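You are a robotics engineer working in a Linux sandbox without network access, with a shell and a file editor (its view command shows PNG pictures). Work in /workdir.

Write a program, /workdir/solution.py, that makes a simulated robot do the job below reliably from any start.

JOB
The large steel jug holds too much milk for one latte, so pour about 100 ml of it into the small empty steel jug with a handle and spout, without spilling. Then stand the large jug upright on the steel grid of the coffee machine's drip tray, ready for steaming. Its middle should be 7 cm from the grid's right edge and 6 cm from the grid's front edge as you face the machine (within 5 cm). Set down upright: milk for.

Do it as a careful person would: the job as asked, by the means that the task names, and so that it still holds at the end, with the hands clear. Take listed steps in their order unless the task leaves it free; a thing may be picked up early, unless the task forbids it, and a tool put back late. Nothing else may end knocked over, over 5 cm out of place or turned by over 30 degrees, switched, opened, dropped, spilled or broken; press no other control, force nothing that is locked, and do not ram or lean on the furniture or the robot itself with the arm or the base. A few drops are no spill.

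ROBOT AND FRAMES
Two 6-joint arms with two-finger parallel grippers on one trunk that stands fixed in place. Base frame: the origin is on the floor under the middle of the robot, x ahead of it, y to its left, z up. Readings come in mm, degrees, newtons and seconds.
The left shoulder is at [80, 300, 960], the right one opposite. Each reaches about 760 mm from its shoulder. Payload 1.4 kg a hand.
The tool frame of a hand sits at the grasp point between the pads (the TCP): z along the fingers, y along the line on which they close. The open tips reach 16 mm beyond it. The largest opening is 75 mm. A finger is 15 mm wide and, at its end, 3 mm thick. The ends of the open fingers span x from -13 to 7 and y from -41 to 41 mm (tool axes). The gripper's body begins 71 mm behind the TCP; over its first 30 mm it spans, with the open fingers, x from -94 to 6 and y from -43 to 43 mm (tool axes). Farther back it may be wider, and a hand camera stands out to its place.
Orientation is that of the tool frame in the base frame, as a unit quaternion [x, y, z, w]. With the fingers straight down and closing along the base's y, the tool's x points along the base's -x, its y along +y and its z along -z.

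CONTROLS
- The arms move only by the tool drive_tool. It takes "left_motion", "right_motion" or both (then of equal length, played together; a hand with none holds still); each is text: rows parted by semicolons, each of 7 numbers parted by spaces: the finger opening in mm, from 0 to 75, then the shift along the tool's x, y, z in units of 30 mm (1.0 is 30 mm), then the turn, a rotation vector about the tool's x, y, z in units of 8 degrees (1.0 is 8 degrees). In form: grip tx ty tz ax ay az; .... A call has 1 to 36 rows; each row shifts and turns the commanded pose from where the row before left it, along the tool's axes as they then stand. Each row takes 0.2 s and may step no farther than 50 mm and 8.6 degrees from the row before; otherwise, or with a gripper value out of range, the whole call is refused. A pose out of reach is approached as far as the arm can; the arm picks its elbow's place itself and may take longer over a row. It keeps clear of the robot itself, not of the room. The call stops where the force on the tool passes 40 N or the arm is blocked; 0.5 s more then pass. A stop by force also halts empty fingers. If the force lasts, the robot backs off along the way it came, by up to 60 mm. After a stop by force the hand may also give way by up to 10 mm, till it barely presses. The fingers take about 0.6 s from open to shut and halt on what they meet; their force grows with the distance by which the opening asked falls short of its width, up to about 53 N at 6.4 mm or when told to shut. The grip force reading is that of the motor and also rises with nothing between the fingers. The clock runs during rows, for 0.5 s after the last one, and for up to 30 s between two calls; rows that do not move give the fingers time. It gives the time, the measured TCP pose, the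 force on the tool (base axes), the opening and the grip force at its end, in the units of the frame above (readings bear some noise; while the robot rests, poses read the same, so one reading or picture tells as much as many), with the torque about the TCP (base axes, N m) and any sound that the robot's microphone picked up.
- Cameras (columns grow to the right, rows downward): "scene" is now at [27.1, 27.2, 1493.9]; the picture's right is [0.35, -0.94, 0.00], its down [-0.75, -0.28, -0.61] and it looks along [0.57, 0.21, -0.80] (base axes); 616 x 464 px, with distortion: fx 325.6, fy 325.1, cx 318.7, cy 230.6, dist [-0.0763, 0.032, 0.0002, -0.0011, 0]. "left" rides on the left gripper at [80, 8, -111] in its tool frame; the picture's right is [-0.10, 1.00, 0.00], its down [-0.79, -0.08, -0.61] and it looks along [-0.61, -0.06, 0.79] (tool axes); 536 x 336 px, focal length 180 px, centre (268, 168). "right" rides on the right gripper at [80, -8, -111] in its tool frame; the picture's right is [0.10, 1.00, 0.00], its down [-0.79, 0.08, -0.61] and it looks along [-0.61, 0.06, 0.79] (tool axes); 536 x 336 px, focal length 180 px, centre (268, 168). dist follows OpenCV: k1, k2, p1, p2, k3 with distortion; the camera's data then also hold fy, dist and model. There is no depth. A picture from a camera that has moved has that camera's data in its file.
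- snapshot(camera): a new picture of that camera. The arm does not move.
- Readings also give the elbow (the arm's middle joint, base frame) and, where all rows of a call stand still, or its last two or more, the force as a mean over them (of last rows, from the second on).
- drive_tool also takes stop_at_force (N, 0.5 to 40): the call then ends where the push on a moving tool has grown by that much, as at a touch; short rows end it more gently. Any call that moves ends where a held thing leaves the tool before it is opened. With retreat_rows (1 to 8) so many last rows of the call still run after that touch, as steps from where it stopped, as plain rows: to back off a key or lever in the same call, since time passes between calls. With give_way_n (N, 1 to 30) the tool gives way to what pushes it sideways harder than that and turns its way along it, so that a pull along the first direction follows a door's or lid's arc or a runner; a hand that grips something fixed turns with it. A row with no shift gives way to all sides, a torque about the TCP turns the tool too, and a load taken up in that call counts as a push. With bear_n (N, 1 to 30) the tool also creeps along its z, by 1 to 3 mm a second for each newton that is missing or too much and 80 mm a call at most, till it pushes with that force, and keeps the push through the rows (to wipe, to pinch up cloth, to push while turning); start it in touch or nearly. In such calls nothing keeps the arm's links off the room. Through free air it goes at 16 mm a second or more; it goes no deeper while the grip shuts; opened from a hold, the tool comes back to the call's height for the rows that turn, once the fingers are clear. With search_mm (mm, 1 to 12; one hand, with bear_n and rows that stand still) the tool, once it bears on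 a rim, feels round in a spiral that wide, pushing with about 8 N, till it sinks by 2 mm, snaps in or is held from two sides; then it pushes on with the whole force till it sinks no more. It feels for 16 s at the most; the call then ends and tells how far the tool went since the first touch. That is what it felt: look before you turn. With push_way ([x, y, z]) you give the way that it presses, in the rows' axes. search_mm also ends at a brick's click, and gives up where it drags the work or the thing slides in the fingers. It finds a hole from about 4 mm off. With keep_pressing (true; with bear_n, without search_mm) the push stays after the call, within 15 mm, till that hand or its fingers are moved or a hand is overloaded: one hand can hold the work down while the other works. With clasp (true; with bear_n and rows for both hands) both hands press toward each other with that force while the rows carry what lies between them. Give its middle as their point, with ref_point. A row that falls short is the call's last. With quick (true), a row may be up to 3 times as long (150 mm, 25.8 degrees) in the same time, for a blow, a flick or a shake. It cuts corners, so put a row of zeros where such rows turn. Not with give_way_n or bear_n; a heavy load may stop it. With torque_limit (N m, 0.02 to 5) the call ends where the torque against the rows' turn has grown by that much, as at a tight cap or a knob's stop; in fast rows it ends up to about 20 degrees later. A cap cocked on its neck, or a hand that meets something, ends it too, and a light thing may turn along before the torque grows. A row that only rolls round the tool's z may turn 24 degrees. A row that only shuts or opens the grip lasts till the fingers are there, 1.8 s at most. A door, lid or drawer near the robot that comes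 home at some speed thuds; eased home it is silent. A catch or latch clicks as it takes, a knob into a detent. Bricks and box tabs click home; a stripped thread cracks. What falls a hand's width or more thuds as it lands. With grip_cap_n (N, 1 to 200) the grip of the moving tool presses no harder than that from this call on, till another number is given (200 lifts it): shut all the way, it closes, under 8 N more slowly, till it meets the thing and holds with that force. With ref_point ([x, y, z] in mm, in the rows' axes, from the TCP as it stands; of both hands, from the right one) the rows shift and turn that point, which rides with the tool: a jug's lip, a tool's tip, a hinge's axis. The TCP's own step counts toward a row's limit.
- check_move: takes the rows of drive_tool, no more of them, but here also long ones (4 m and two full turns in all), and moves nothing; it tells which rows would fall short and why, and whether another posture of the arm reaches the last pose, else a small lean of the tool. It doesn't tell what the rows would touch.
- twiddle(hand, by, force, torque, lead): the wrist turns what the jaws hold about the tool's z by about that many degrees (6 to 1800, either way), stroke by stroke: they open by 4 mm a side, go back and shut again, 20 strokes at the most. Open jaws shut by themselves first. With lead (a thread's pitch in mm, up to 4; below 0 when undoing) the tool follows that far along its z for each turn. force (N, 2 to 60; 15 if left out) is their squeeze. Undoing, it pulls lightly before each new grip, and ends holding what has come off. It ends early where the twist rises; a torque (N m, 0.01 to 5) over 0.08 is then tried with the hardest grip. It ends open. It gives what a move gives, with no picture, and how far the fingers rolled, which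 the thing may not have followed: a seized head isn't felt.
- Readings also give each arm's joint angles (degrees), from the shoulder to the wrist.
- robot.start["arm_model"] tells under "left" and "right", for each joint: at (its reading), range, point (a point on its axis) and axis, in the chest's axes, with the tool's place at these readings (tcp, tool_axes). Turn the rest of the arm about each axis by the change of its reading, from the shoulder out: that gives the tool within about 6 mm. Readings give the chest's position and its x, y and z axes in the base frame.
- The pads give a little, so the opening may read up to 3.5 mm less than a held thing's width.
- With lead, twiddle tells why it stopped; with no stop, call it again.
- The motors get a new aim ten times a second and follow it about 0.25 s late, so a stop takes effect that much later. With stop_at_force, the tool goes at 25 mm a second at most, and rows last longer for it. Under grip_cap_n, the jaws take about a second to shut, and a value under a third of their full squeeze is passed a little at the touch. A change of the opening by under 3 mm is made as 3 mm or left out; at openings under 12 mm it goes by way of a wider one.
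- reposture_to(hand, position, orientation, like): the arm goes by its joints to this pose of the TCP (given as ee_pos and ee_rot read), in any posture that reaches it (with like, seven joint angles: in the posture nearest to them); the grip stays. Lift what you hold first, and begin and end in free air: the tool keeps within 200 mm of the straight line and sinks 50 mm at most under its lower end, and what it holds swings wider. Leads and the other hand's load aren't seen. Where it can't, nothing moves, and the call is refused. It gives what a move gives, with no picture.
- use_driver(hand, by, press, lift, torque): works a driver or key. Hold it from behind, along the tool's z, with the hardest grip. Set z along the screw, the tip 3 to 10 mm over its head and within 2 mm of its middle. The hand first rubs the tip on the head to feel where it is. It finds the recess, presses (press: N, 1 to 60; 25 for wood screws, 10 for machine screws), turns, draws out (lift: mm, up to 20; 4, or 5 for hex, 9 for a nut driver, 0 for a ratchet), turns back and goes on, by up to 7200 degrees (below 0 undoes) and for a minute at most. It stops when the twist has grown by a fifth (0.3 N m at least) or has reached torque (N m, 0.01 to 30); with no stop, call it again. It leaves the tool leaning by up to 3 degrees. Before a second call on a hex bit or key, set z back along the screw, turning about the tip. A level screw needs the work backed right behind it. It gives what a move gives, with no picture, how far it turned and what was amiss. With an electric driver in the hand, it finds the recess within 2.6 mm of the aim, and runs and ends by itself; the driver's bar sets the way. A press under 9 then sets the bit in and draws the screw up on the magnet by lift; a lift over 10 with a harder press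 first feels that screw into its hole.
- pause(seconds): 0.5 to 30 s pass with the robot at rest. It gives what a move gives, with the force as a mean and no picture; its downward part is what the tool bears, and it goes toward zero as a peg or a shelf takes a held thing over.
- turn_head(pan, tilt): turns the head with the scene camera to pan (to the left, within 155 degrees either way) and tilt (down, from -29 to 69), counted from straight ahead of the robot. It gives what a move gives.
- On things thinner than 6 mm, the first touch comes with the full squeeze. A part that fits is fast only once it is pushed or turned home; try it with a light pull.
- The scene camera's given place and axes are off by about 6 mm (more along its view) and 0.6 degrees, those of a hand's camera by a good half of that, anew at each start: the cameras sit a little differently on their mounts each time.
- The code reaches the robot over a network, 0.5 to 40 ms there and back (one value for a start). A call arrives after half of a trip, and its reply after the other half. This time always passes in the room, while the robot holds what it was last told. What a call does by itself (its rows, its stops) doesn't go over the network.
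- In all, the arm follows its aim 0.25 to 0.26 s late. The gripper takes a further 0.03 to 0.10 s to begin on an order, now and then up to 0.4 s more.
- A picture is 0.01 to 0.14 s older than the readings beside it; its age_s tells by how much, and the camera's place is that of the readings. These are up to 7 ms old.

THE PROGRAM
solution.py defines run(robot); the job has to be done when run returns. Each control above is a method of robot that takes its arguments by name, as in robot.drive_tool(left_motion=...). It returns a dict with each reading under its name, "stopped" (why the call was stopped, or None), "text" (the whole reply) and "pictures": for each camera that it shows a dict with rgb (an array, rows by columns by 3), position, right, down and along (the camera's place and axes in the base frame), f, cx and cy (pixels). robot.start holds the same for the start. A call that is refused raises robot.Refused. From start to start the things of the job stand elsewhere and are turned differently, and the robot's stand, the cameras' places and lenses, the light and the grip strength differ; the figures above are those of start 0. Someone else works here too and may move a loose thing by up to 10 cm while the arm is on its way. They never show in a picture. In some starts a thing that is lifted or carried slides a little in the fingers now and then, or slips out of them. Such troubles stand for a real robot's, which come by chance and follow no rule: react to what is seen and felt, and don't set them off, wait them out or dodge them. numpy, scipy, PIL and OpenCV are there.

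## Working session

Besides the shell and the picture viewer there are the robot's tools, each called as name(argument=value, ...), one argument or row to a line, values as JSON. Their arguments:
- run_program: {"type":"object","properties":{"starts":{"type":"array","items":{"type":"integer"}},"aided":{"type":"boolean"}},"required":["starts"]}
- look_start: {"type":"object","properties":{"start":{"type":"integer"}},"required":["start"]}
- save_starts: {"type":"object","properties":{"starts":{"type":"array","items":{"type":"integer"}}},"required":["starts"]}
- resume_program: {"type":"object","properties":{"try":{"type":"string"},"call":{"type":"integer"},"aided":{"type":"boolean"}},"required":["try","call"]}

Start 0 reads:
clock: 0.0
left_ee_pos: [305.7, 298.4, 1032.9]
left_ee_rot: [0.003, 1.0, -0.004, 0.001]
left_contact_force: [0.2, 0.5, -0.8]
left_ft_torque: [-0.05, -0.01, 0.02]
left_opening: 74.9
left_finger_force: 0.0
left_joint angles: [0.1, 4.8, 0.0, 87.5, 87.7, 89.5, -0.3]
left_elbow: [101.9, 300.1, 1223.1]
right_ee_pos: [237.8, -459.7, 1033.7]
right_ee_rot: [0.004, 1.0, 0.004, 0.005]
right_contact_force: [-0.6, -0.2, -0.9]
right_ft_torque: [0.0, 0.02, 0.0]
right_opening: 74.9
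right_finger_force: 0.1
right_joint angles: [-36.2, 1.4, 0.0, 90.8, 87.7, 89.3, -35.8]
right_elbow: [81.1, -314.9, 1223.9]
chest position: [-0.2, 0.1, 960.2]
chest axes: [[1.0, 0.0, 0.0], [0.0, 1.0, 0.0], [0.0, 0.0, 1.0]]
head pan, tilt: [20.4, 52.7]
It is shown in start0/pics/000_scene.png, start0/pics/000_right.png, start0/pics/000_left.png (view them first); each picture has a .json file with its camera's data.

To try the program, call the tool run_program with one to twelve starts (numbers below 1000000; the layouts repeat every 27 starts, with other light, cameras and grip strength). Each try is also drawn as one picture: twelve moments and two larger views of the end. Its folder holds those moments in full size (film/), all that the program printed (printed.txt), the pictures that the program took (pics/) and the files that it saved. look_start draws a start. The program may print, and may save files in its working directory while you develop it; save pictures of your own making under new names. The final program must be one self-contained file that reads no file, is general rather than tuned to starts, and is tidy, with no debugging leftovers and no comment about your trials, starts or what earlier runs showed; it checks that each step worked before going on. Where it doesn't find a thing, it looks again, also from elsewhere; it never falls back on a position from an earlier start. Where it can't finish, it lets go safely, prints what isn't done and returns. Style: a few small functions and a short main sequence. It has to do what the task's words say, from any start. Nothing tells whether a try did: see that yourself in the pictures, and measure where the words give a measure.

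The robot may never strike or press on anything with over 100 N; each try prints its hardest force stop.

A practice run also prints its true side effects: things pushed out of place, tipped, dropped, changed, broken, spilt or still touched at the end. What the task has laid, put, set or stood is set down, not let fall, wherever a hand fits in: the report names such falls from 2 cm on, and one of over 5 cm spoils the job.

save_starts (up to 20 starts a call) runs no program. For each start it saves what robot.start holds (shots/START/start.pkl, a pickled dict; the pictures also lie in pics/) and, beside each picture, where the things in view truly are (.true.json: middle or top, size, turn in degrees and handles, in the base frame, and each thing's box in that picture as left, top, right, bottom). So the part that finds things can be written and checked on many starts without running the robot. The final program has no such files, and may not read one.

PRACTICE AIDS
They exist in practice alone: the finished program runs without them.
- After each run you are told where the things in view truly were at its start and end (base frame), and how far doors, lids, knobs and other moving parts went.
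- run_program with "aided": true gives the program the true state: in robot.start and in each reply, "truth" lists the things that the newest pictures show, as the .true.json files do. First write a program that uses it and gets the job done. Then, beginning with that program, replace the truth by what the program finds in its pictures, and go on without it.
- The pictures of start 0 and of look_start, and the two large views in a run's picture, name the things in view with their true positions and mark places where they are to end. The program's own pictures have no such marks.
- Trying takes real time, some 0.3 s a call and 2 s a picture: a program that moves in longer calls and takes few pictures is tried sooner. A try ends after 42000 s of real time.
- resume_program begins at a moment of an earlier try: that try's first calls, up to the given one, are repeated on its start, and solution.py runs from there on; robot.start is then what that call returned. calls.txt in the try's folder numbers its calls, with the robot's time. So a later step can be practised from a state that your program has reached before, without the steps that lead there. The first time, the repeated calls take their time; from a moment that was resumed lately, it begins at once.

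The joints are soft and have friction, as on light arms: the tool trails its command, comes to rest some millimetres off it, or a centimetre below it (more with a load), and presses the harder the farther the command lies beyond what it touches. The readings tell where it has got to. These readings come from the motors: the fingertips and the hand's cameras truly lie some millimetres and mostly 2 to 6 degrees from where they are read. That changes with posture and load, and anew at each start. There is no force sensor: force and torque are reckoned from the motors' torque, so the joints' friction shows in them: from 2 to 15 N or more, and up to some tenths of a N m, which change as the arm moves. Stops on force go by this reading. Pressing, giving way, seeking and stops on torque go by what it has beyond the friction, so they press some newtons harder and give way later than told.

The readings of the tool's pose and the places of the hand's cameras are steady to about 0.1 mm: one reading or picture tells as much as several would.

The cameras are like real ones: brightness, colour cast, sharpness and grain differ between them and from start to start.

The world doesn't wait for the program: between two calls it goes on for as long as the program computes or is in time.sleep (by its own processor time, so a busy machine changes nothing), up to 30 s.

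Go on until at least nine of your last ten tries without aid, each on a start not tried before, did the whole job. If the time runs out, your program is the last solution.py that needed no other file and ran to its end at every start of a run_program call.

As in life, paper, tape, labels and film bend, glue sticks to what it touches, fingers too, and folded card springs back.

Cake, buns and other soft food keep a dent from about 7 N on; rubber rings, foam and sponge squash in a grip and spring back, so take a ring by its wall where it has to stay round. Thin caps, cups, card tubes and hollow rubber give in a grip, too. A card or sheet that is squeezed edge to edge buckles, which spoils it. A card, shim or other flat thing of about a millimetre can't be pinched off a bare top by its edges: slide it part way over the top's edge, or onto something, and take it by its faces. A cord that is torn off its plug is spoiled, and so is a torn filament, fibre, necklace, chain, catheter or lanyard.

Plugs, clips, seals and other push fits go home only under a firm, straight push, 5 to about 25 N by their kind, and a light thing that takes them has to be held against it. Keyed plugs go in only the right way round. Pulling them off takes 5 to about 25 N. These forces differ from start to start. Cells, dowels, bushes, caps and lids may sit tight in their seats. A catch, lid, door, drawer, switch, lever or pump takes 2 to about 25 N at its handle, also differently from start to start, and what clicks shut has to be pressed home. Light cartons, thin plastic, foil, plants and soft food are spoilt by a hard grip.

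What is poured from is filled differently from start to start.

```bash
cd /workdir; ls -laR . | head -50; cat start0/pics/*.json; nproc; python3 -V
```

```text
.:
total 16
drwxr-xr-x  4 agent agent 4096 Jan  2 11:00 .
drwxr-xr-x 22 root  root  4096 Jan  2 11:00 ..
drwxr-xr-x  2 agent agent 4096 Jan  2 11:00 pics
drwxr-xr-x  3 agent agent 4096 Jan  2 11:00 start0

./pics:
total 8
drwxr-xr-x 2 agent agent 4096 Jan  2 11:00 .
drwxr-xr-x 4 agent agent 4096 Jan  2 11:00 ..

./start0:
total 12
drwxr-xr-x 3 agent agent 4096 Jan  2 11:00 .
drwxr-xr-x 4 agent agent 4096 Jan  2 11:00 ..
drwxr-xr-x 2 agent agent 4096 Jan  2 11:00 pics

./start0/pics:
total 824
drwxr-xr-x 2 agent agent   4096 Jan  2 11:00 .
drwxr-xr-x 3 agent agent   4096 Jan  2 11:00 ..
-rw-r--r-- 1 agent agent    196 Jan  1  1970 000_left.json
-rw-r--r-- 1 agent agent 209974 Jan  1  1970 000_left.png
-rw-r--r-- 1 agent agent    195 Jan  1  1970 000_right.json
-rw-r--r-- 1 agent agent 194359 Jan  1  1970 000_right.png
-rw-r--r-- 1 agent agent    272 Jan  1  1970 000_scene.json
-rw-r--r-- 1 agent agent 410311 Jan  1  1970 000_scene.png
{"position": [225.5, 307.4, 1144.0], "right": [0.1051, 0.9944, -0.0081], "down": [0.7851, -0.078, 0.6145], "along": [0.6104, -0.071, -0.7889], "f": 180.0, "cx": 268.0, "cy": 168.0, "age_s": 0.087}{"position": [156.7, -469.4, 1144.0], "right": [-0.0902, 0.9959, 0.009], "down": [0.7816, 0.0651, 0.6204], "along": [0.6172, 0.063, -0.7843], "f": 180.0, "cx": 268.0, "cy": 168.0, "age_s": 0.089}{"position": [27.1, 27.2, 1493.9], "right": [0.3481, -0.9374, 0.0], "down": [-0.7454, -0.2768, -0.6065], "along": [0.5686, 0.2111, -0.7951], "f": 325.6, "cx": 318.7, "cy": 230.6, "fy": 325.1, "dist": [-0.0763, 0.032, 0.0002, -0.0011, 0], "model": "radial", "age_s": 0.094}2
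Python 3.13.15
```

View /workdir/start0/pics/000_scene.png

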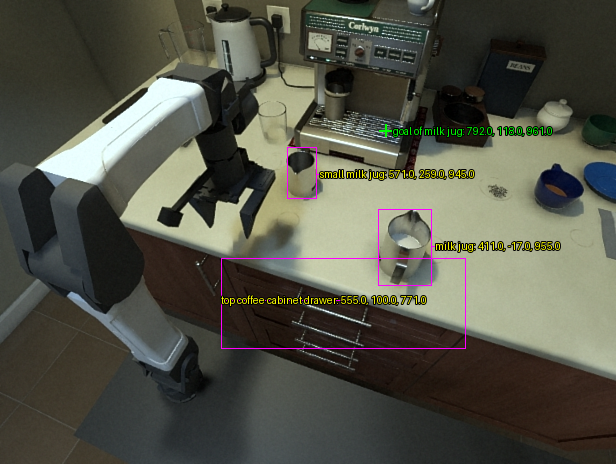

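View /workdir/start0/pics/000_left.png

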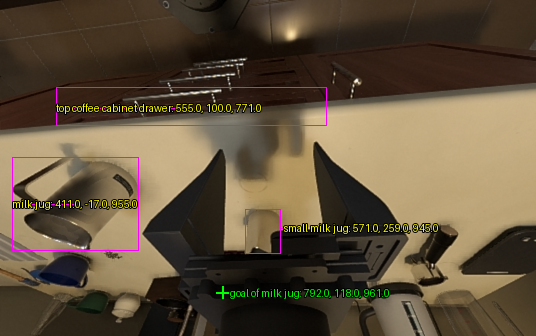

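View /workdir/start0/pics/000_right.png

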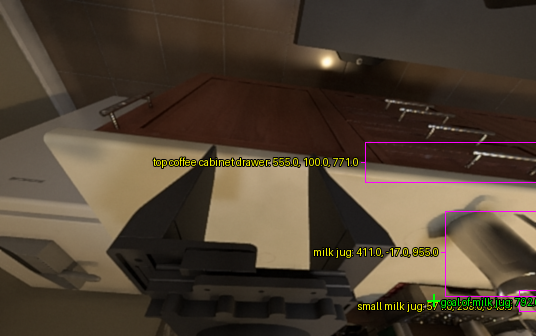

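save_starts(
  starts=[0,1,2,3,4,5,6,7,8,9,10,11,12,13],
)

```text
shots/0: start.pkl, pics/000_scene.true.json, pics/000_right.true.json, pics/000_left.true.json
shots/1: start.pkl, pics/000_scene.true.json, pics/000_right.true.json, pics/000_left.true.json
shots/2: start.pkl, pics/000_scene.true.json, pics/000_right.true.json, pics/000_left.true.json
shots/3: start.pkl, pics/000_scene.true.json, pics/000_right.true.json, pics/000_left.true.json
shots/4: start.pkl, pics/000_scene.true.json, pics/000_right.true.json, pics/000_left.true.json
shots/5: start.pkl, pics/000_scene.true.json, pics/000_right.true.json, pics/000_left.true.json
shots/6: start.pkl, pics/000_scene.true.json, pics/000_right.true.json, pics/000_left.true.json
shots/7: start.pkl, pics/000_scene.true.json, pics/000_right.true.json, pics/000_left.true.json
shots/8: start.pkl, pics/000_scene.true.json, pics/000_right.true.json, pics/000_left.true.json
shots/9: start.pkl, pics/000_scene.true.json, pics/000_right.true.json, pics/000_left.true.json
shots/10: start.pkl, pics/000_scene.true.json, pics/000_right.true.json, pics/000_left.true.json
shots/11: start.pkl, pics/000_scene.true.json, pics/000_right.true.json, pics/000_left.true.json
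shots/12: start.pkl, pics/000_scene.true.json, pics/000_right.true.json, pics/000_left.true.json
shots/13: start.pkl, pics/000_scene.true.json, pics/000_right.true.json, pics/000_left.true.json
```

```bash
cd /workdir; ls shots/0 shots/0/pics; cat shots/0/pics/000_scene.true.json; echo; python3 -c "
import pickle
d=pickle.load(open('shots/0/start.pkl','rb'))
for k,v in d.items():
    if k!='pictures': print(k, ':', v)
for k,v in d['pictures'].items(): print(k, {a:(b if a!='rgb' else b.shape) for a,b in v.items()})
"
```

```text
shots/0:
pics
start.pkl

shots/0/pics:
000_left.json
000_left.png
000_left.true.json
000_right.json
000_right.png
000_right.true.json
000_scene.json
000_scene.png
000_scene.true.json
{"time_s": 0.0, "things": [{"name": "milk jug", "centre": [411.0, -17.0, 955.0], "size": [133.0, 88.0, 110.0], "yaw": -180.0, "tilt": 0, "foot_top_z": [900.0, 1010.0], "handles": [[347.0, -17.0, 966.0]], "box": [378, 209, 431, 285]}, {"name": "small milk jug", "centre": [571.0, 259.0, 945.0], "size": [110.0, 72.0, 90.0], "yaw": 8.0, "tilt": 0, "foot_top_z": [900.0, 990.0], "handles": [[622.0, 267.0, 954.0]], "box": [287, 147, 316, 198]}, {"name": "brewing spot", "top": [792.0, 122.0, 961.0], "size": [104.0, 104.0], "yaw": -90.0}, {"name": "top coffee cabinet drawer", "centre": [555.0, 100.0, 771.0], "handles": [[310.0, 100.0, 789.0]], "moves": "slides", "axis": [-1.0, 0.0, 0.0], "now": 0.0, "shut_open": [0.0, 475.0], "box": [221, 258, 465, 348]}]}
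stopped : None
text : clock: 0.0
left_ee_pos: [305.7, 298.4, 1032.9]
left_ee_rot: [0.003, 1.0, -0.004, 0.001]
left_contact_force: [0.2, 0.5, -0.8]
left_ft_torque: [-0.05, -0.01, 0.02]
left_opening: 74.9
left_finger_force: 0.0
left_joint angles: [0.1, 4.8, 0.0, 87.5, 87.7, 89.5, -0.3]
left_elbow: [101.9, 300.1, 1223.1]
right_ee_pos: [237.8, -459.7, 1033.7]
right_ee_rot: [0.004, 1.0, 0.004, 0.005]
right_contact_force: [-0.6, -0.2, -0.9]
right_ft_torque: [0.0, 0.02, 0.0]
right_opening: 74.9
right_finger_force: 0.1
right_joint angles: [-36.2, 1.4, 0.0, 90.8, 87.7, 89.3, -35.8]
right_elbow: [81.1, -314.9, 1223.9]
chest position: [-0.2, 0.1, 960.2]
chest axes: [[1.0, 0.0, 0.0], [0.0, 1.0, 0.0], [0.0, 0.0, 1.0]]
head pan, tilt: [20.4, 52.7]
clock : 0.0
left_ee_pos : [305.7, 298.4, 1032.9]
left_ee_rot : [0.003, 1.0, -0.004, 0.001]
left_contact_force : [0.2, 0.5, -0.8]
left_ft_torque : [-0.05, -0.01, 0.02]
left_opening : 74.9
left_finger_force : 0.0
left_joint angles : [0.1, 4.8, 0.0, 87.5, 87.7, 89.5, -0.3]
left_elbow : [101.9, 300.1, 1223.1]
right_ee_pos : [237.8, -459.7, 1033.7]
right_ee_rot : [0.004, 1.0, 0.004, 0.005]
right_contact_force : [-0.6, -0.2, -0.9]
right_ft_torque : [0.0, 0.02, 0.0]
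right_opening : 74.9
right_finger_force : 0.1
right_joint angles : [-36.2, 1.4, 0.0, 90.8, 87.7, 89.3, -35.8]
right_elbow : [81.1, -314.9, 1223.9]
chest position : [-0.2, 0.1, 960.2]
chest axes : [[1.0, 0.0, 0.0], [0.0, 1.0, 0.0], [0.0, 0.0, 1.0]]
head pan, tilt : [20.4, 52.7]
arm_model : {'left': {'at': [0.1, 4.81, 0.0, 87.45, 87.68, 89.49, -0.31], 'range': [[-148.0, 173.0], [-88.0, 118.0], [0.0, 0.0], [2.0, 175.0], [-88.0, 88.0], [2.0, 178.0], [-118.0, 118.0]], 'point': [[60.0, 300.0, -40.9], [80.0, 299.9, 0.0], [80.0, 299.9, 0.0], [102.1, 299.9, 263.1], [349.3, 299.5, 313.4], [388.9, 299.4, 239.4], [349.4, 299.2, 204.1]], 'axis': [[0.0, 0.0, -1.0], [0.0017, 1.0, 0.0], [0.0, 0.0, 0.0], [0.0017, 1.0, 0.0], [0.0017, 1.0, 0.0], [1.0, -0.0017, 0.0011], [-0.0011, 0.0089, 1.0]], 'slides': [False, False, False, False, False, False, False], 'tcp': [305.6, 298.3, 73.0], 'tool_axes': [[-1.0, 0.0071, -0.0011], [0.0071, 0.9999, -0.0089], [0.0011, -0.0089, -1.0]]}, 'right': {'at': [-36.19, 1.36, 0.0, 90.84, 87.72, 89.29, -35.81], 'range': [[-148.0, 173.0], [-88.0, 118.0], [0.0, 0.0], [2.0, 175.0], [-88.0, 88.0], [2.0, 178.0], [-118.0, 118.0]], 'point': [[60.0, -300.0, -40.9], [76.2, -311.8, 0.0], [76.2, -311.8, 0.0], [81.2, -315.5, 263.9], [280.7, -461.4, 314.5], [312.6, -484.8, 240.5], [281.0, -461.2, 205.2]], 'axis': [[0.0, 0.0, 1.0], [0.5905, 0.807, 0.0], [0.0, 0.0, 0.0], [0.5905, 0.807, 0.0], [0.5905, 0.807, 0.0], [-0.8071, 0.5905, -0.0014], [0.0084, 0.0092, -0.9999]], 'slides': [False, False, False, False, False, False, False], 'tcp': [238.1, -459.7, 73.8], 'tool_axes': [[-0.9999, 0.0067, -0.0084], [0.0066, 0.9999, 0.0092], [0.0084, 0.0092, -0.9999]]}}
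scene {'position': array([  27.1,   27.2, 1493.9]), 'right': array([ 0.3481, -0.9374,  0.    ]), 'down': array([-0.7454, -0.2768, -0.6065]), 'along': array([ 0.5686,  0.2111, -0.7951]), 'f': 325.6, 'cx': 318.7, 'cy': 230.6, 'fy': 325.1, 'dist': array([-0.0763,  0.032 ,  0.0002, -0.0011,  0.    ]), 'model': 'radial', 'age_s': 0.094, 'rgb': (464, 616, 3)}
right {'position': array([ 156.7, -469.4, 1144. ]), 'right': array([-0.0902,  0.9959,  0.009 ]), 'down': array([0.7816, 0.0651, 0.6204]), 'along': array([ 0.6172,  0.063 , -0.7843]), 'f': 180.0, 'cx': 268.0, 'cy': 168.0, 'age_s': 0.089, 'rgb': (336, 536, 3)}
left {'position': array([ 225.5,  307.4, 1144. ]), 'right': array([ 0.1051,  0.9944, -0.0081]), 'down': array([ 0.7851, -0.078 ,  0.6145]), 'along': array([ 0.6104, -0.071 , -0.7889]), 'f': 180.0, 'cx': 268.0, 'cy': 168.0, 'age_s': 0.087, 'rgb': (336, 536, 3)}
```

save_starts(
  starts=[14,15,16,17,18,19,20,21,22,23,24,25,26],
)

```text
shots/14: start.pkl, pics/000_scene.true.json, pics/000_right.true.json, pics/000_left.true.json
shots/15: start.pkl, pics/000_scene.true.json, pics/000_right.true.json, pics/000_left.true.json
shots/16: start.pkl, pics/000_scene.true.json, pics/000_right.true.json, pics/000_left.true.json
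shots/17: start.pkl, pics/000_scene.true.json, pics/000_right.true.json, pics/000_left.true.json
shots/18: start.pkl, pics/000_scene.true.json, pics/000_right.true.json, pics/000_left.true.json
shots/19: start.pkl, pics/000_scene.true.json, pics/000_right.true.json, pics/000_left.true.json
shots/20: start.pkl, pics/000_scene.true.json, pics/000_right.true.json, pics/000_left.true.json
shots/21: start.pkl, pics/000_scene.true.json, pics/000_right.true.json, pics/000_left.true.json
shots/22: start.pkl, pics/000_scene.true.json, pics/000_right.true.json, pics/000_left.true.json
shots/23: start.pkl, pics/000_scene.true.json, pics/000_right.true.json, pics/000_left.true.json
shots/24: start.pkl, pics/000_scene.true.json, pics/000_right.true.json, pics/000_left.true.json
shots/25: start.pkl, pics/000_scene.true.json, pics/000_right.true.json, pics/000_left.true.json
shots/26: start.pkl, pics/000_scene.true.json, pics/000_right.true.json, pics/000_left.true.json
```

```bash
cd /workdir; python3 -c "
import pickle,json
for s in range(27):
    d=pickle.load(open(f'shots/{s}/start.pkl','rb'))
    t=json.load(open(f'shots/{s}/pics/000_scene.true.json'))
    print(s, d['head pan, tilt'], d['left_ee_pos'], d['right_ee_pos'], d['chest position'], d['pictures']['scene']['position'],d['pictures']['scene']['f'])
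    for th in t['things']:
        print('    ',th['name'], th.get('centre',th.get('top')), th.get('size'), th.get('yaw'), th.get('handles'), th.get('foot_top_z'), th.get('axis'))
"
python3 -c "
from PIL import Image
for k in range(3):
    W=Image.new('RGB',(616*3,464*3))
    for i in range(9):
        W.paste(Image.open(f'/workdir/shots/{k*9+i}/pics/000_scene.png'),(616*(i%3),464*(i//3)))
    W.save(f'/tmp/m{k}.png')
"
```

```text
0 [20.4, 52.7] [305.7, 298.4, 1032.9] [237.8, -459.7, 1033.7] [-0.2, 0.1, 960.2] [  27.1   27.2 1493.9] 325.6
     milk jug [411.0, -17.0, 955.0] [133.0, 88.0, 110.0] -180.0 [[347.0, -17.0, 966.0]] [900.0, 1010.0] None
     small milk jug [571.0, 259.0, 945.0] [110.0, 72.0, 90.0] 8.0 [[622.0, 267.0, 954.0]] [900.0, 990.0] None
     brewing spot [792.0, 122.0, 961.0] [104.0, 104.0] -90.0 None None None
     top coffee cabinet drawer [555.0, 100.0, 771.0] None None [[310.0, 100.0, 789.0]] None [-1.0, 0.0, 0.0]
1 [-13.8, 44.9] [302.9, 300.9, 1031.0] [237.8, -461.0, 1033.6] [0.0, -0.1, 959.9] [  37.   -20.4 1505. ] 277.1
     milk jug [395.0, -182.0, 955.0] [133.0, 88.0, 110.0] 144.0 [[344.0, -144.0, 966.0]] [900.0, 1010.0] None
     small milk jug [552.0, -58.0, 945.0] [110.0, 72.0, 90.0] 18.0 [[602.0, -42.0, 954.0]] [900.0, 990.0] None
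     brewing spot [792.0, -178.0, 961.0] [104.0, 104.0] -90.0 None None None
     kitchen scale tare button [634.0, 515.0, 919.0] None None [[634.0, 515.0, 921.0]] None [0.0, 0.0, -1.0]
     portafilter [691.0, 350.0, 930.0] [68.0, 186.0, 63.0] -90.0 [[650.0, 350.0, 922.0]] [898.0, 962.0] None
2 [7.2, 49.6] [306.1, 299.6, 1033.2] [236.8, -462.0, 1034.2] [-0.1, 0.1, 960.0] [  34.4   10.1 1498.1] 314.2
     milk jug [553.0, 3.0, 955.0] [133.0, 88.0, 110.0] -148.0 [[499.0, -31.0, 966.0]] [900.0, 1010.0] None
     small milk jug [399.0, 222.0, 945.0] [110.0, 72.0, 90.0] -98.0 [[391.0, 171.0, 954.0]] [900.0, 990.0] None
     brewing spot [792.0, 122.0, 961.0] [104.0, 104.0] -90.0 None None None
     top coffee cabinet drawer [555.0, 100.0, 771.0] None None [[310.0, 100.0, 789.0]] None [-1.0, 0.0, 0.0]
3 [13.1, 48.3] [306.1, 300.3, 1033.1] [238.5, -460.7, 1034.5] [0.2, 0.1, 960.0] [  34.3   18.7 1500. ] 287.8
     milk jug [576.0, -39.0, 955.0] [133.0, 88.0, 110.0] 131.0 [[534.0, 9.0, 966.0]] [900.0, 1010.0] None
     small milk jug [416.0, 138.0, 945.0] [110.0, 72.0, 90.0] -48.0 [[451.0, 100.0, 954.0]] [900.0, 990.0] None
     brewing spot [792.0, 122.0, 961.0] [104.0, 104.0] -90.0 None None None
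     top coffee cabinet drawer [555.0, 100.0, 771.0] None None [[310.0, 100.0, 789.0]] None [-1.0, 0.0, 0.0]
4 [24.8, 43.2] [305.8, 298.7, 1032.6] [237.1, -463.2, 1034.5] [0.1, -0.1, 959.8] [  33.    36.6 1507.6] 320.6
     milk jug [533.0, -11.0, 955.0] [133.0, 88.0, 110.0] -137.0 [[486.0, -55.0, 966.0]] [900.0, 1010.0] None
     small milk jug [383.0, 248.0, 945.0] [110.0, 72.0, 90.0] -159.0 [[334.0, 229.0, 954.0]] [900.0, 990.0] None
     brewing spot [792.0, 122.0, 961.0] [104.0, 104.0] -90.0 None None None
     top coffee cabinet drawer [555.0, 100.0, 771.0] None None [[310.0, 100.0, 789.0]] None [-1.0, 0.0, 0.0]
5 [7.7, 40.8] [305.6, 299.8, 1033.4] [237.6, -461.4, 1034.3] [-0.1, -0.0, 960.0] [  42.1   11.9 1511.3] 271.8
     milk jug [608.0, 108.0, 955.0] [133.0, 88.0, 110.0] 84.0 [[614.0, 171.0, 966.0]] [900.0, 1010.0] None
     small milk jug [392.0, 268.0, 945.0] [110.0, 72.0, 90.0] 96.0 [[387.0, 320.0, 954.0]] [900.0, 990.0] None
     brewing spot [792.0, 122.0, 961.0] [104.0, 104.0] -90.0 None None None
     top coffee cabinet drawer [555.0, 100.0, 771.0] None None [[310.0, 100.0, 789.0]] None [-1.0, 0.0, 0.0]
6 [15.5, 49.3] [305.7, 299.5, 1032.8] [236.9, -462.4, 1034.6] [0.0, -0.0, 960.0] [  32.5   21.7 1498.6] 271.2
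     milk jug [564.0, -62.0, 955.0] [133.0, 88.0, 110.0] 109.0 [[543.0, -2.0, 966.0]] [900.0, 1010.0] None
     small milk jug [598.0, 289.0, 945.0] [110.0, 72.0, 90.0] -179.0 [[546.0, 288.0, 954.0]] [900.0, 990.0] None
     brewing spot [792.0, 122.0, 961.0] [104.0, 104.0] -90.0 None None None
     top coffee cabinet drawer [555.0, 100.0, 771.0] None None [[310.0, 100.0, 789.0]] None [-1.0, 0.0, 0.0]
7 [0.5, 47.8] [305.3, 302.4, 1032.9] [236.3, -462.8, 1034.6] [-0.1, -0.0, 960.1] [3.6900e+01 6.0000e-01 1.5008e+03] 283.8
     milk jug [464.0, -48.0, 955.0] [133.0, 88.0, 110.0] -141.0 [[414.0, -87.0, 966.0]] [900.0, 1010.0] None
     small milk jug [478.0, 305.0, 945.0] [110.0, 72.0, 90.0] 135.0 [[441.0, 342.0, 954.0]] [900.0, 990.0] None
     brewing spot [792.0, 122.0, 961.0] [104.0, 104.0] -90.0 None None None
     top coffee cabinet drawer [555.0, 100.0, 771.0] None None [[310.0, 100.0, 789.0]] None [-1.0, 0.0, 0.0]
8 [0.8, 50.8] [310.1, 302.6, 1032.4] [234.6, -460.9, 1034.0] [-0.0, -0.0, 960.0] [3.4000e+01 1.2000e+00 1.4966e+03] 305.4
     milk jug [494.0, -53.0, 955.0] [133.0, 88.0, 110.0] -124.0 [[458.0, -106.0, 966.0]] [900.0, 1010.0] None
     small milk jug [545.0, 187.0, 945.0] [110.0, 72.0, 90.0] 112.0 [[525.0, 235.0, 954.0]] [900.0, 990.0] None
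     brewing spot [792.0, 72.0, 961.0] [104.0, 104.0] -90.0 None None None
     top coffee cabinet drawer [555.0, 50.0, 771.0] None None [[310.0, 50.0, 789.0]] None [-1.0, 0.0, 0.0]
     tumbler [735.0, 360.0, 946.0] [80.0, 78.0, 92.0] -90.0 None [900.0, 992.0] None
9 [5.9, 45.8] [306.0, 300.5, 1033.1] [238.1, -460.5, 1033.9] [0.2, -0.1, 960.0] [  38.3    8.8 1503.7] 340.8
     milk jug [525.0, -37.0, 955.0] [133.0, 88.0, 110.0] -20.0 [[585.0, -58.0, 966.0]] [900.0, 1010.0] None
     small milk jug [560.0, 351.0, 945.0] [110.0, 72.0, 90.0] -125.0 [[530.0, 308.0, 954.0]] [900.0, 990.0] None
     brewing spot [792.0, 122.0, 961.0] [104.0, 104.0] -90.0 None None None
     top coffee cabinet drawer [555.0, 100.0, 771.0] None None [[310.0, 100.0, 789.0]] None [-1.0, 0.0, 0.0]
10 [7.6, 39.0] [302.3, 299.9, 1031.9] [237.0, -462.9, 1034.4] [-0.1, 0.1, 960.1] [  43.4   11.9 1514. ] 300.1
     milk jug [484.0, 56.0, 955.0] [133.0, 88.0, 110.0] 165.0 [[422.0, 72.0, 966.0]] [900.0, 1010.0] None
     small milk jug [429.0, 294.0, 945.0] [110.0, 72.0, 90.0] -79.0 [[439.0, 243.0, 954.0]] [900.0, 990.0] None
     brewing spot [792.0, 122.0, 961.0] [104.0, 104.0] -90.0 None None None
     top coffee cabinet drawer [555.0, 100.0, 771.0] None None [[310.0, 100.0, 789.0]] None [-1.0, 0.0, 0.0]
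11 [-2.6, 46.1] [305.8, 299.8, 1032.9] [238.3, -465.2, 1035.2] [-0.0, 0.1, 959.9] [  38.4   -3.8 1503.3] 343.8
     milk jug [463.0, -100.0, 955.0] [133.0, 88.0, 110.0] -46.0 [[508.0, -145.0, 966.0]] [900.0, 1010.0] None
     small milk jug [500.0, 172.0, 945.0] [110.0, 72.0, 90.0] 152.0 [[454.0, 197.0, 954.0]] [900.0, 990.0] None
     brewing spot [792.0, 72.0, 961.0] [104.0, 104.0] -90.0 None None None
     top coffee cabinet drawer [555.0, 50.0, 771.0] None None [[310.0, 50.0, 789.0]] None [-1.0, 0.0, 0.0]
     tumbler [735.0, 360.0, 946.0] [80.0, 78.0, 92.0] -90.0 None [900.0, 992.0] None
12 [2.3, 45.3] [305.2, 299.7, 1032.7] [236.7, -462.2, 1034.3] [-0.1, -0.0, 960.0] [  39.     3.4 1504.4] 277.6
     milk jug [452.0, 18.0, 955.0] [133.0, 88.0, 110.0] -25.0 [[510.0, -9.0, 966.0]] [900.0, 1010.0] None
     small milk jug [534.0, 330.0, 945.0] [110.0, 72.0, 90.0] -104.0 [[521.0, 280.0, 954.0]] [900.0, 990.0] None
     brewing spot [792.0, 122.0, 961.0] [104.0, 104.0] -90.0 None None None
     top coffee cabinet drawer [555.0, 100.0, 771.0] None None [[310.0, 100.0, 789.0]] None [-1.0, 0.0, 0.0]
13 [-9.1, 42.2] [305.4, 300.5, 1033.0] [237.0, -463.6, 1034.7] [-0.1, 0.1, 959.9] [  40.7  -13.9 1509.1] 250.7
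     milk jug [504.0, -342.0, 955.0] [133.0, 88.0, 110.0] 22.0 [[563.0, -319.0, 966.0]] [900.0, 1010.0] None
     small milk jug [623.0, 1.0, 945.0] [110.0, 72.0, 90.0] -112.0 [[603.0, -48.0, 954.0]] [900.0, 990.0] None
     brewing spot [792.0, -178.0, 961.0] [104.0, 104.0] -90.0 None None None
     kitchen scale tare button [634.0, 515.0, 919.0] None None [[634.0, 515.0, 921.0]] None [0.0, 0.0, -1.0]
     portafilter [691.0, 350.0, 930.0] [68.0, 186.0, 63.0] -90.0 [[650.0, 350.0, 922.0]] [898.0, 962.0] None
14 [12.0, 55.0] [303.1, 299.9, 1032.0] [237.6, -460.1, 1034.0] [0.2, 0.1, 960.1] [  27.8   15.8 1490.8] 246.7
     milk jug [413.0, 138.0, 955.0] [133.0, 88.0, 110.0] 58.0 [[446.0, 192.0, 966.0]] [900.0, 1010.0] None
     small milk jug [609.0, 195.0, 945.0] [110.0, 72.0, 90.0] -170.0 [[558.0, 186.0, 954.0]] [900.0, 990.0] None
     brewing spot [792.0, 122.0, 961.0] [104.0, 104.0] -90.0 None None None
     top coffee cabinet drawer [555.0, 100.0, 771.0] None None [[310.0, 100.0, 789.0]] None [-1.0, 0.0, 0.0]
15 [29.9, 44.7] [305.7, 300.2, 1033.3] [237.8, -460.8, 1034.1] [0.0, -0.1, 960.0] [  28.3   42.8 1505.4] 336.1
     milk jug [519.0, 92.0, 955.0] [133.0, 88.0, 110.0] 0.0 [[582.0, 92.0, 966.0]] [900.0, 1010.0] None
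     small milk jug [566.0, 234.0, 945.0] [110.0, 72.0, 90.0] 78.0 [[577.0, 285.0, 954.0]] [900.0, 990.0] None
     brewing spot [792.0, 122.0, 961.0] [104.0, 104.0] -90.0 None None None
     top coffee cabinet drawer [555.0, 100.0, 771.0] None None [[310.0, 100.0, 789.0]] None [-1.0, 0.0, 0.0]
16 [1.1, 39.8] [305.9, 301.0, 1033.1] [236.9, -462.8, 1034.3] [-0.2, -0.1, 959.9] [  43.6    1.8 1512.9] 313.8
     milk jug [514.0, 15.0, 955.0] [133.0, 88.0, 110.0] 45.0 [[559.0, 60.0, 966.0]] [900.0, 1010.0] None
     small milk jug [499.0, 161.0, 945.0] [110.0, 72.0, 90.0] -160.0 [[450.0, 143.0, 954.0]] [900.0, 990.0] None
     brewing spot [792.0, 122.0, 961.0] [104.0, 104.0] -90.0 None None None
     top coffee cabinet drawer [555.0, 100.0, 771.0] None None [[310.0, 100.0, 789.0]] None [-1.0, 0.0, 0.0]
17 [13.2, 39.0] [305.8, 300.5, 1032.4] [237.5, -460.8, 1033.8] [0.0, 0.2, 960.0] [  41.9   20.5 1514.2] 325.9
     milk jug [597.0, 36.0, 955.0] [133.0, 88.0, 110.0] -2.0 [[660.0, 34.0, 966.0]] [900.0, 1010.0] None
     small milk jug [440.0, 304.0, 945.0] [110.0, 72.0, 90.0] 3.0 [[492.0, 307.0, 954.0]] [900.0, 990.0] None
     brewing spot [792.0, 122.0, 961.0] [104.0, 104.0] -90.0 None None None
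     top coffee cabinet drawer [555.0, 100.0, 771.0] None None [[310.0, 100.0, 789.0]] None [-1.0, 0.0, 0.0]
18 [11.5, 51.4] [305.7, 301.6, 1032.7] [243.1, -468.5, 1034.1] [0.0, 0.1, 960.0] [  31.7   15.8 1495.6] 255.7
     milk jug [447.0, 44.0, 955.0] [133.0, 88.0, 110.0] 136.0 [[402.0, 89.0, 966.0]] [900.0, 1010.0] None
     small milk jug [515.0, 317.0, 945.0] [110.0, 72.0, 90.0] 97.0 [[509.0, 369.0, 954.0]] [900.0, 990.0] None
     brewing spot [792.0, 122.0, 961.0] [104.0, 104.0] -90.0 None None None
     top coffee cabinet drawer [555.0, 100.0, 771.0] None None [[310.0, 100.0, 789.0]] None [-1.0, 0.0, 0.0]
19 [5.8, 42.6] [306.5, 300.4, 1033.2] [237.5, -460.9, 1034.0] [0.1, 0.1, 960.1] [  41.     8.9 1508.5] 284.3
     milk jug [562.0, 80.0, 955.0] [133.0, 88.0, 110.0] 95.0 [[556.0, 143.0, 966.0]] [900.0, 1010.0] None
     small milk jug [390.0, 270.0, 945.0] [110.0, 72.0, 90.0] -162.0 [[340.0, 255.0, 954.0]] [900.0, 990.0] None
     brewing spot [792.0, 72.0, 961.0] [104.0, 104.0] -90.0 None None None
     top coffee cabinet drawer [555.0, 50.0, 771.0] None None [[310.0, 50.0, 789.0]] None [-1.0, 0.0, 0.0]
     tumbler [735.0, 360.0, 946.0] [80.0, 78.0, 92.0] -90.0 None [900.0, 992.0] None
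20 [-2.4, 40.8] [305.5, 300.2, 1031.9] [235.7, -459.2, 1033.7] [0.0, 0.0, 960.0] [  42.8   -3.8 1511.2] 289.3
     milk jug [554.0, -156.0, 955.0] [133.0, 88.0, 110.0] -96.0 [[547.0, -219.0, 966.0]] [900.0, 1010.0] None
     small milk jug [581.0, 183.0, 945.0] [110.0, 72.0, 90.0] -154.0 [[534.0, 160.0, 954.0]] [900.0, 990.0] None
     brewing spot [792.0, 72.0, 961.0] [104.0, 104.0] -90.0 None None None
     top coffee cabinet drawer [555.0, 50.0, 771.0] None None [[310.0, 50.0, 789.0]] None [-1.0, 0.0, 0.0]
     tumbler [735.0, 360.0, 946.0] [80.0, 78.0, 92.0] -90.0 None [900.0, 992.0] None
21 [2.8, 49.2] [305.2, 302.5, 1033.3] [238.0, -460.8, 1034.0] [0.2, 0.1, 960.0] [  35.5    4.1 1498.8] 334.6
     milk jug [480.0, -46.0, 955.0] [133.0, 88.0, 110.0] -104.0 [[465.0, -108.0, 966.0]] [900.0, 1010.0] None
     small milk jug [621.0, 206.0, 945.0] [110.0, 72.0, 90.0] 62.0 [[646.0, 252.0, 954.0]] [900.0, 990.0] None
     brewing spot [792.0, 72.0, 961.0] [104.0, 104.0] -90.0 None None None
     top coffee cabinet drawer [555.0, 50.0, 771.0] None None [[310.0, 50.0, 789.0]] None [-1.0, 0.0, 0.0]
     tumbler [735.0, 360.0, 946.0] [80.0, 78.0, 92.0] -90.0 None [900.0, 992.0] None
22 [5.7, 40.5] [303.3, 299.4, 1031.6] [241.3, -467.0, 1034.7] [-0.1, -0.0, 960.1] [  42.7    8.8 1511.7] 297.2
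     milk jug [571.0, 6.0, 955.0] [133.0, 88.0, 110.0] 68.0 [[594.0, 65.0, 966.0]] [900.0, 1010.0] None
     small milk jug [483.0, 317.0, 945.0] [110.0, 72.0, 90.0] 11.0 [[534.0, 327.0, 954.0]] [900.0, 990.0] None
     brewing spot [792.0, 122.0, 961.0] [104.0, 104.0] -90.0 None None None
     top coffee cabinet drawer [555.0, 100.0, 771.0] None None [[310.0, 100.0, 789.0]] None [-1.0, 0.0, 0.0]
23 [12.1, 42.5] [305.7, 299.9, 1032.7] [238.9, -464.5, 1034.9] [-0.0, 0.2, 960.0] [  39.7   18.3 1508.7] 342.8
     milk jug [436.0, -8.0, 955.0] [133.0, 88.0, 110.0] -78.0 [[450.0, -71.0, 966.0]] [900.0, 1010.0] None
     small milk jug [375.0, 272.0, 945.0] [110.0, 72.0, 90.0] -88.0 [[377.0, 220.0, 954.0]] [900.0, 990.0] None
     brewing spot [792.0, 122.0, 961.0] [104.0, 104.0] -90.0 None None None
     top coffee cabinet drawer [555.0, 100.0, 771.0] None None [[310.0, 100.0, 789.0]] None [-1.0, 0.0, 0.0]
24 [12.6, 47.1] [306.0, 300.2, 1033.0] [236.8, -461.8, 1034.0] [0.1, 0.0, 959.9] [  35.5   18.2 1501.7] 338.9
     milk jug [432.0, 52.0, 955.0] [133.0, 88.0, 110.0] -165.0 [[370.0, 36.0, 966.0]] [900.0, 1010.0] None
     small milk jug [584.0, 309.0, 945.0] [110.0, 72.0, 90.0] -170.0 [[533.0, 300.0, 954.0]] [900.0, 990.0] None
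     brewing spot [792.0, 172.0, 961.0] [104.0, 104.0] -90.0 None None None
     top coffee cabinet drawer [555.0, 150.0, 771.0] None None [[310.0, 150.0, 789.0]] None [-1.0, 0.0, 0.0]
25 [8.5, 44.9] [302.8, 302.1, 1031.8] [236.5, -463.3, 1034.6] [0.0, -0.0, 959.9] [  38.6   12.6 1505. ] 328.4
     milk jug [437.0, -71.0, 955.0] [133.0, 88.0, 110.0] 161.0 [[377.0, -50.0, 966.0]] [900.0, 1010.0] None
     small milk jug [526.0, 366.0, 945.0] [110.0, 72.0, 90.0] 22.0 [[575.0, 386.0, 954.0]] [900.0, 990.0] None
     brewing spot [792.0, 122.0, 961.0] [104.0, 104.0] -90.0 None None None
     top coffee cabinet drawer [555.0, 100.0, 771.0] None None [[310.0, 100.0, 789.0]] None [-1.0, 0.0, 0.0]
26 [-7.9, 46.0] [306.5, 297.8, 1033.0] [237.7, -461.6, 1034.3] [0.1, -0.0, 959.9] [  37.8  -11.6 1503.4] 246.4
     milk jug [514.0, -95.0, 955.0] [133.0, 88.0, 110.0] -172.0 [[451.0, -104.0, 966.0]] [900.0, 1010.0] None
     small milk jug [551.0, 217.0, 945.0] [110.0, 72.0, 90.0] 125.0 [[521.0, 260.0, 954.0]] [900.0, 990.0] None
     brewing spot [792.0, 122.0, 961.0] [104.0, 104.0] -90.0 None None None
     top coffee cabinet drawer [555.0, 100.0, 771.0] None None [[310.0, 100.0, 789.0]] None [-1.0, 0.0, 0.0]
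```

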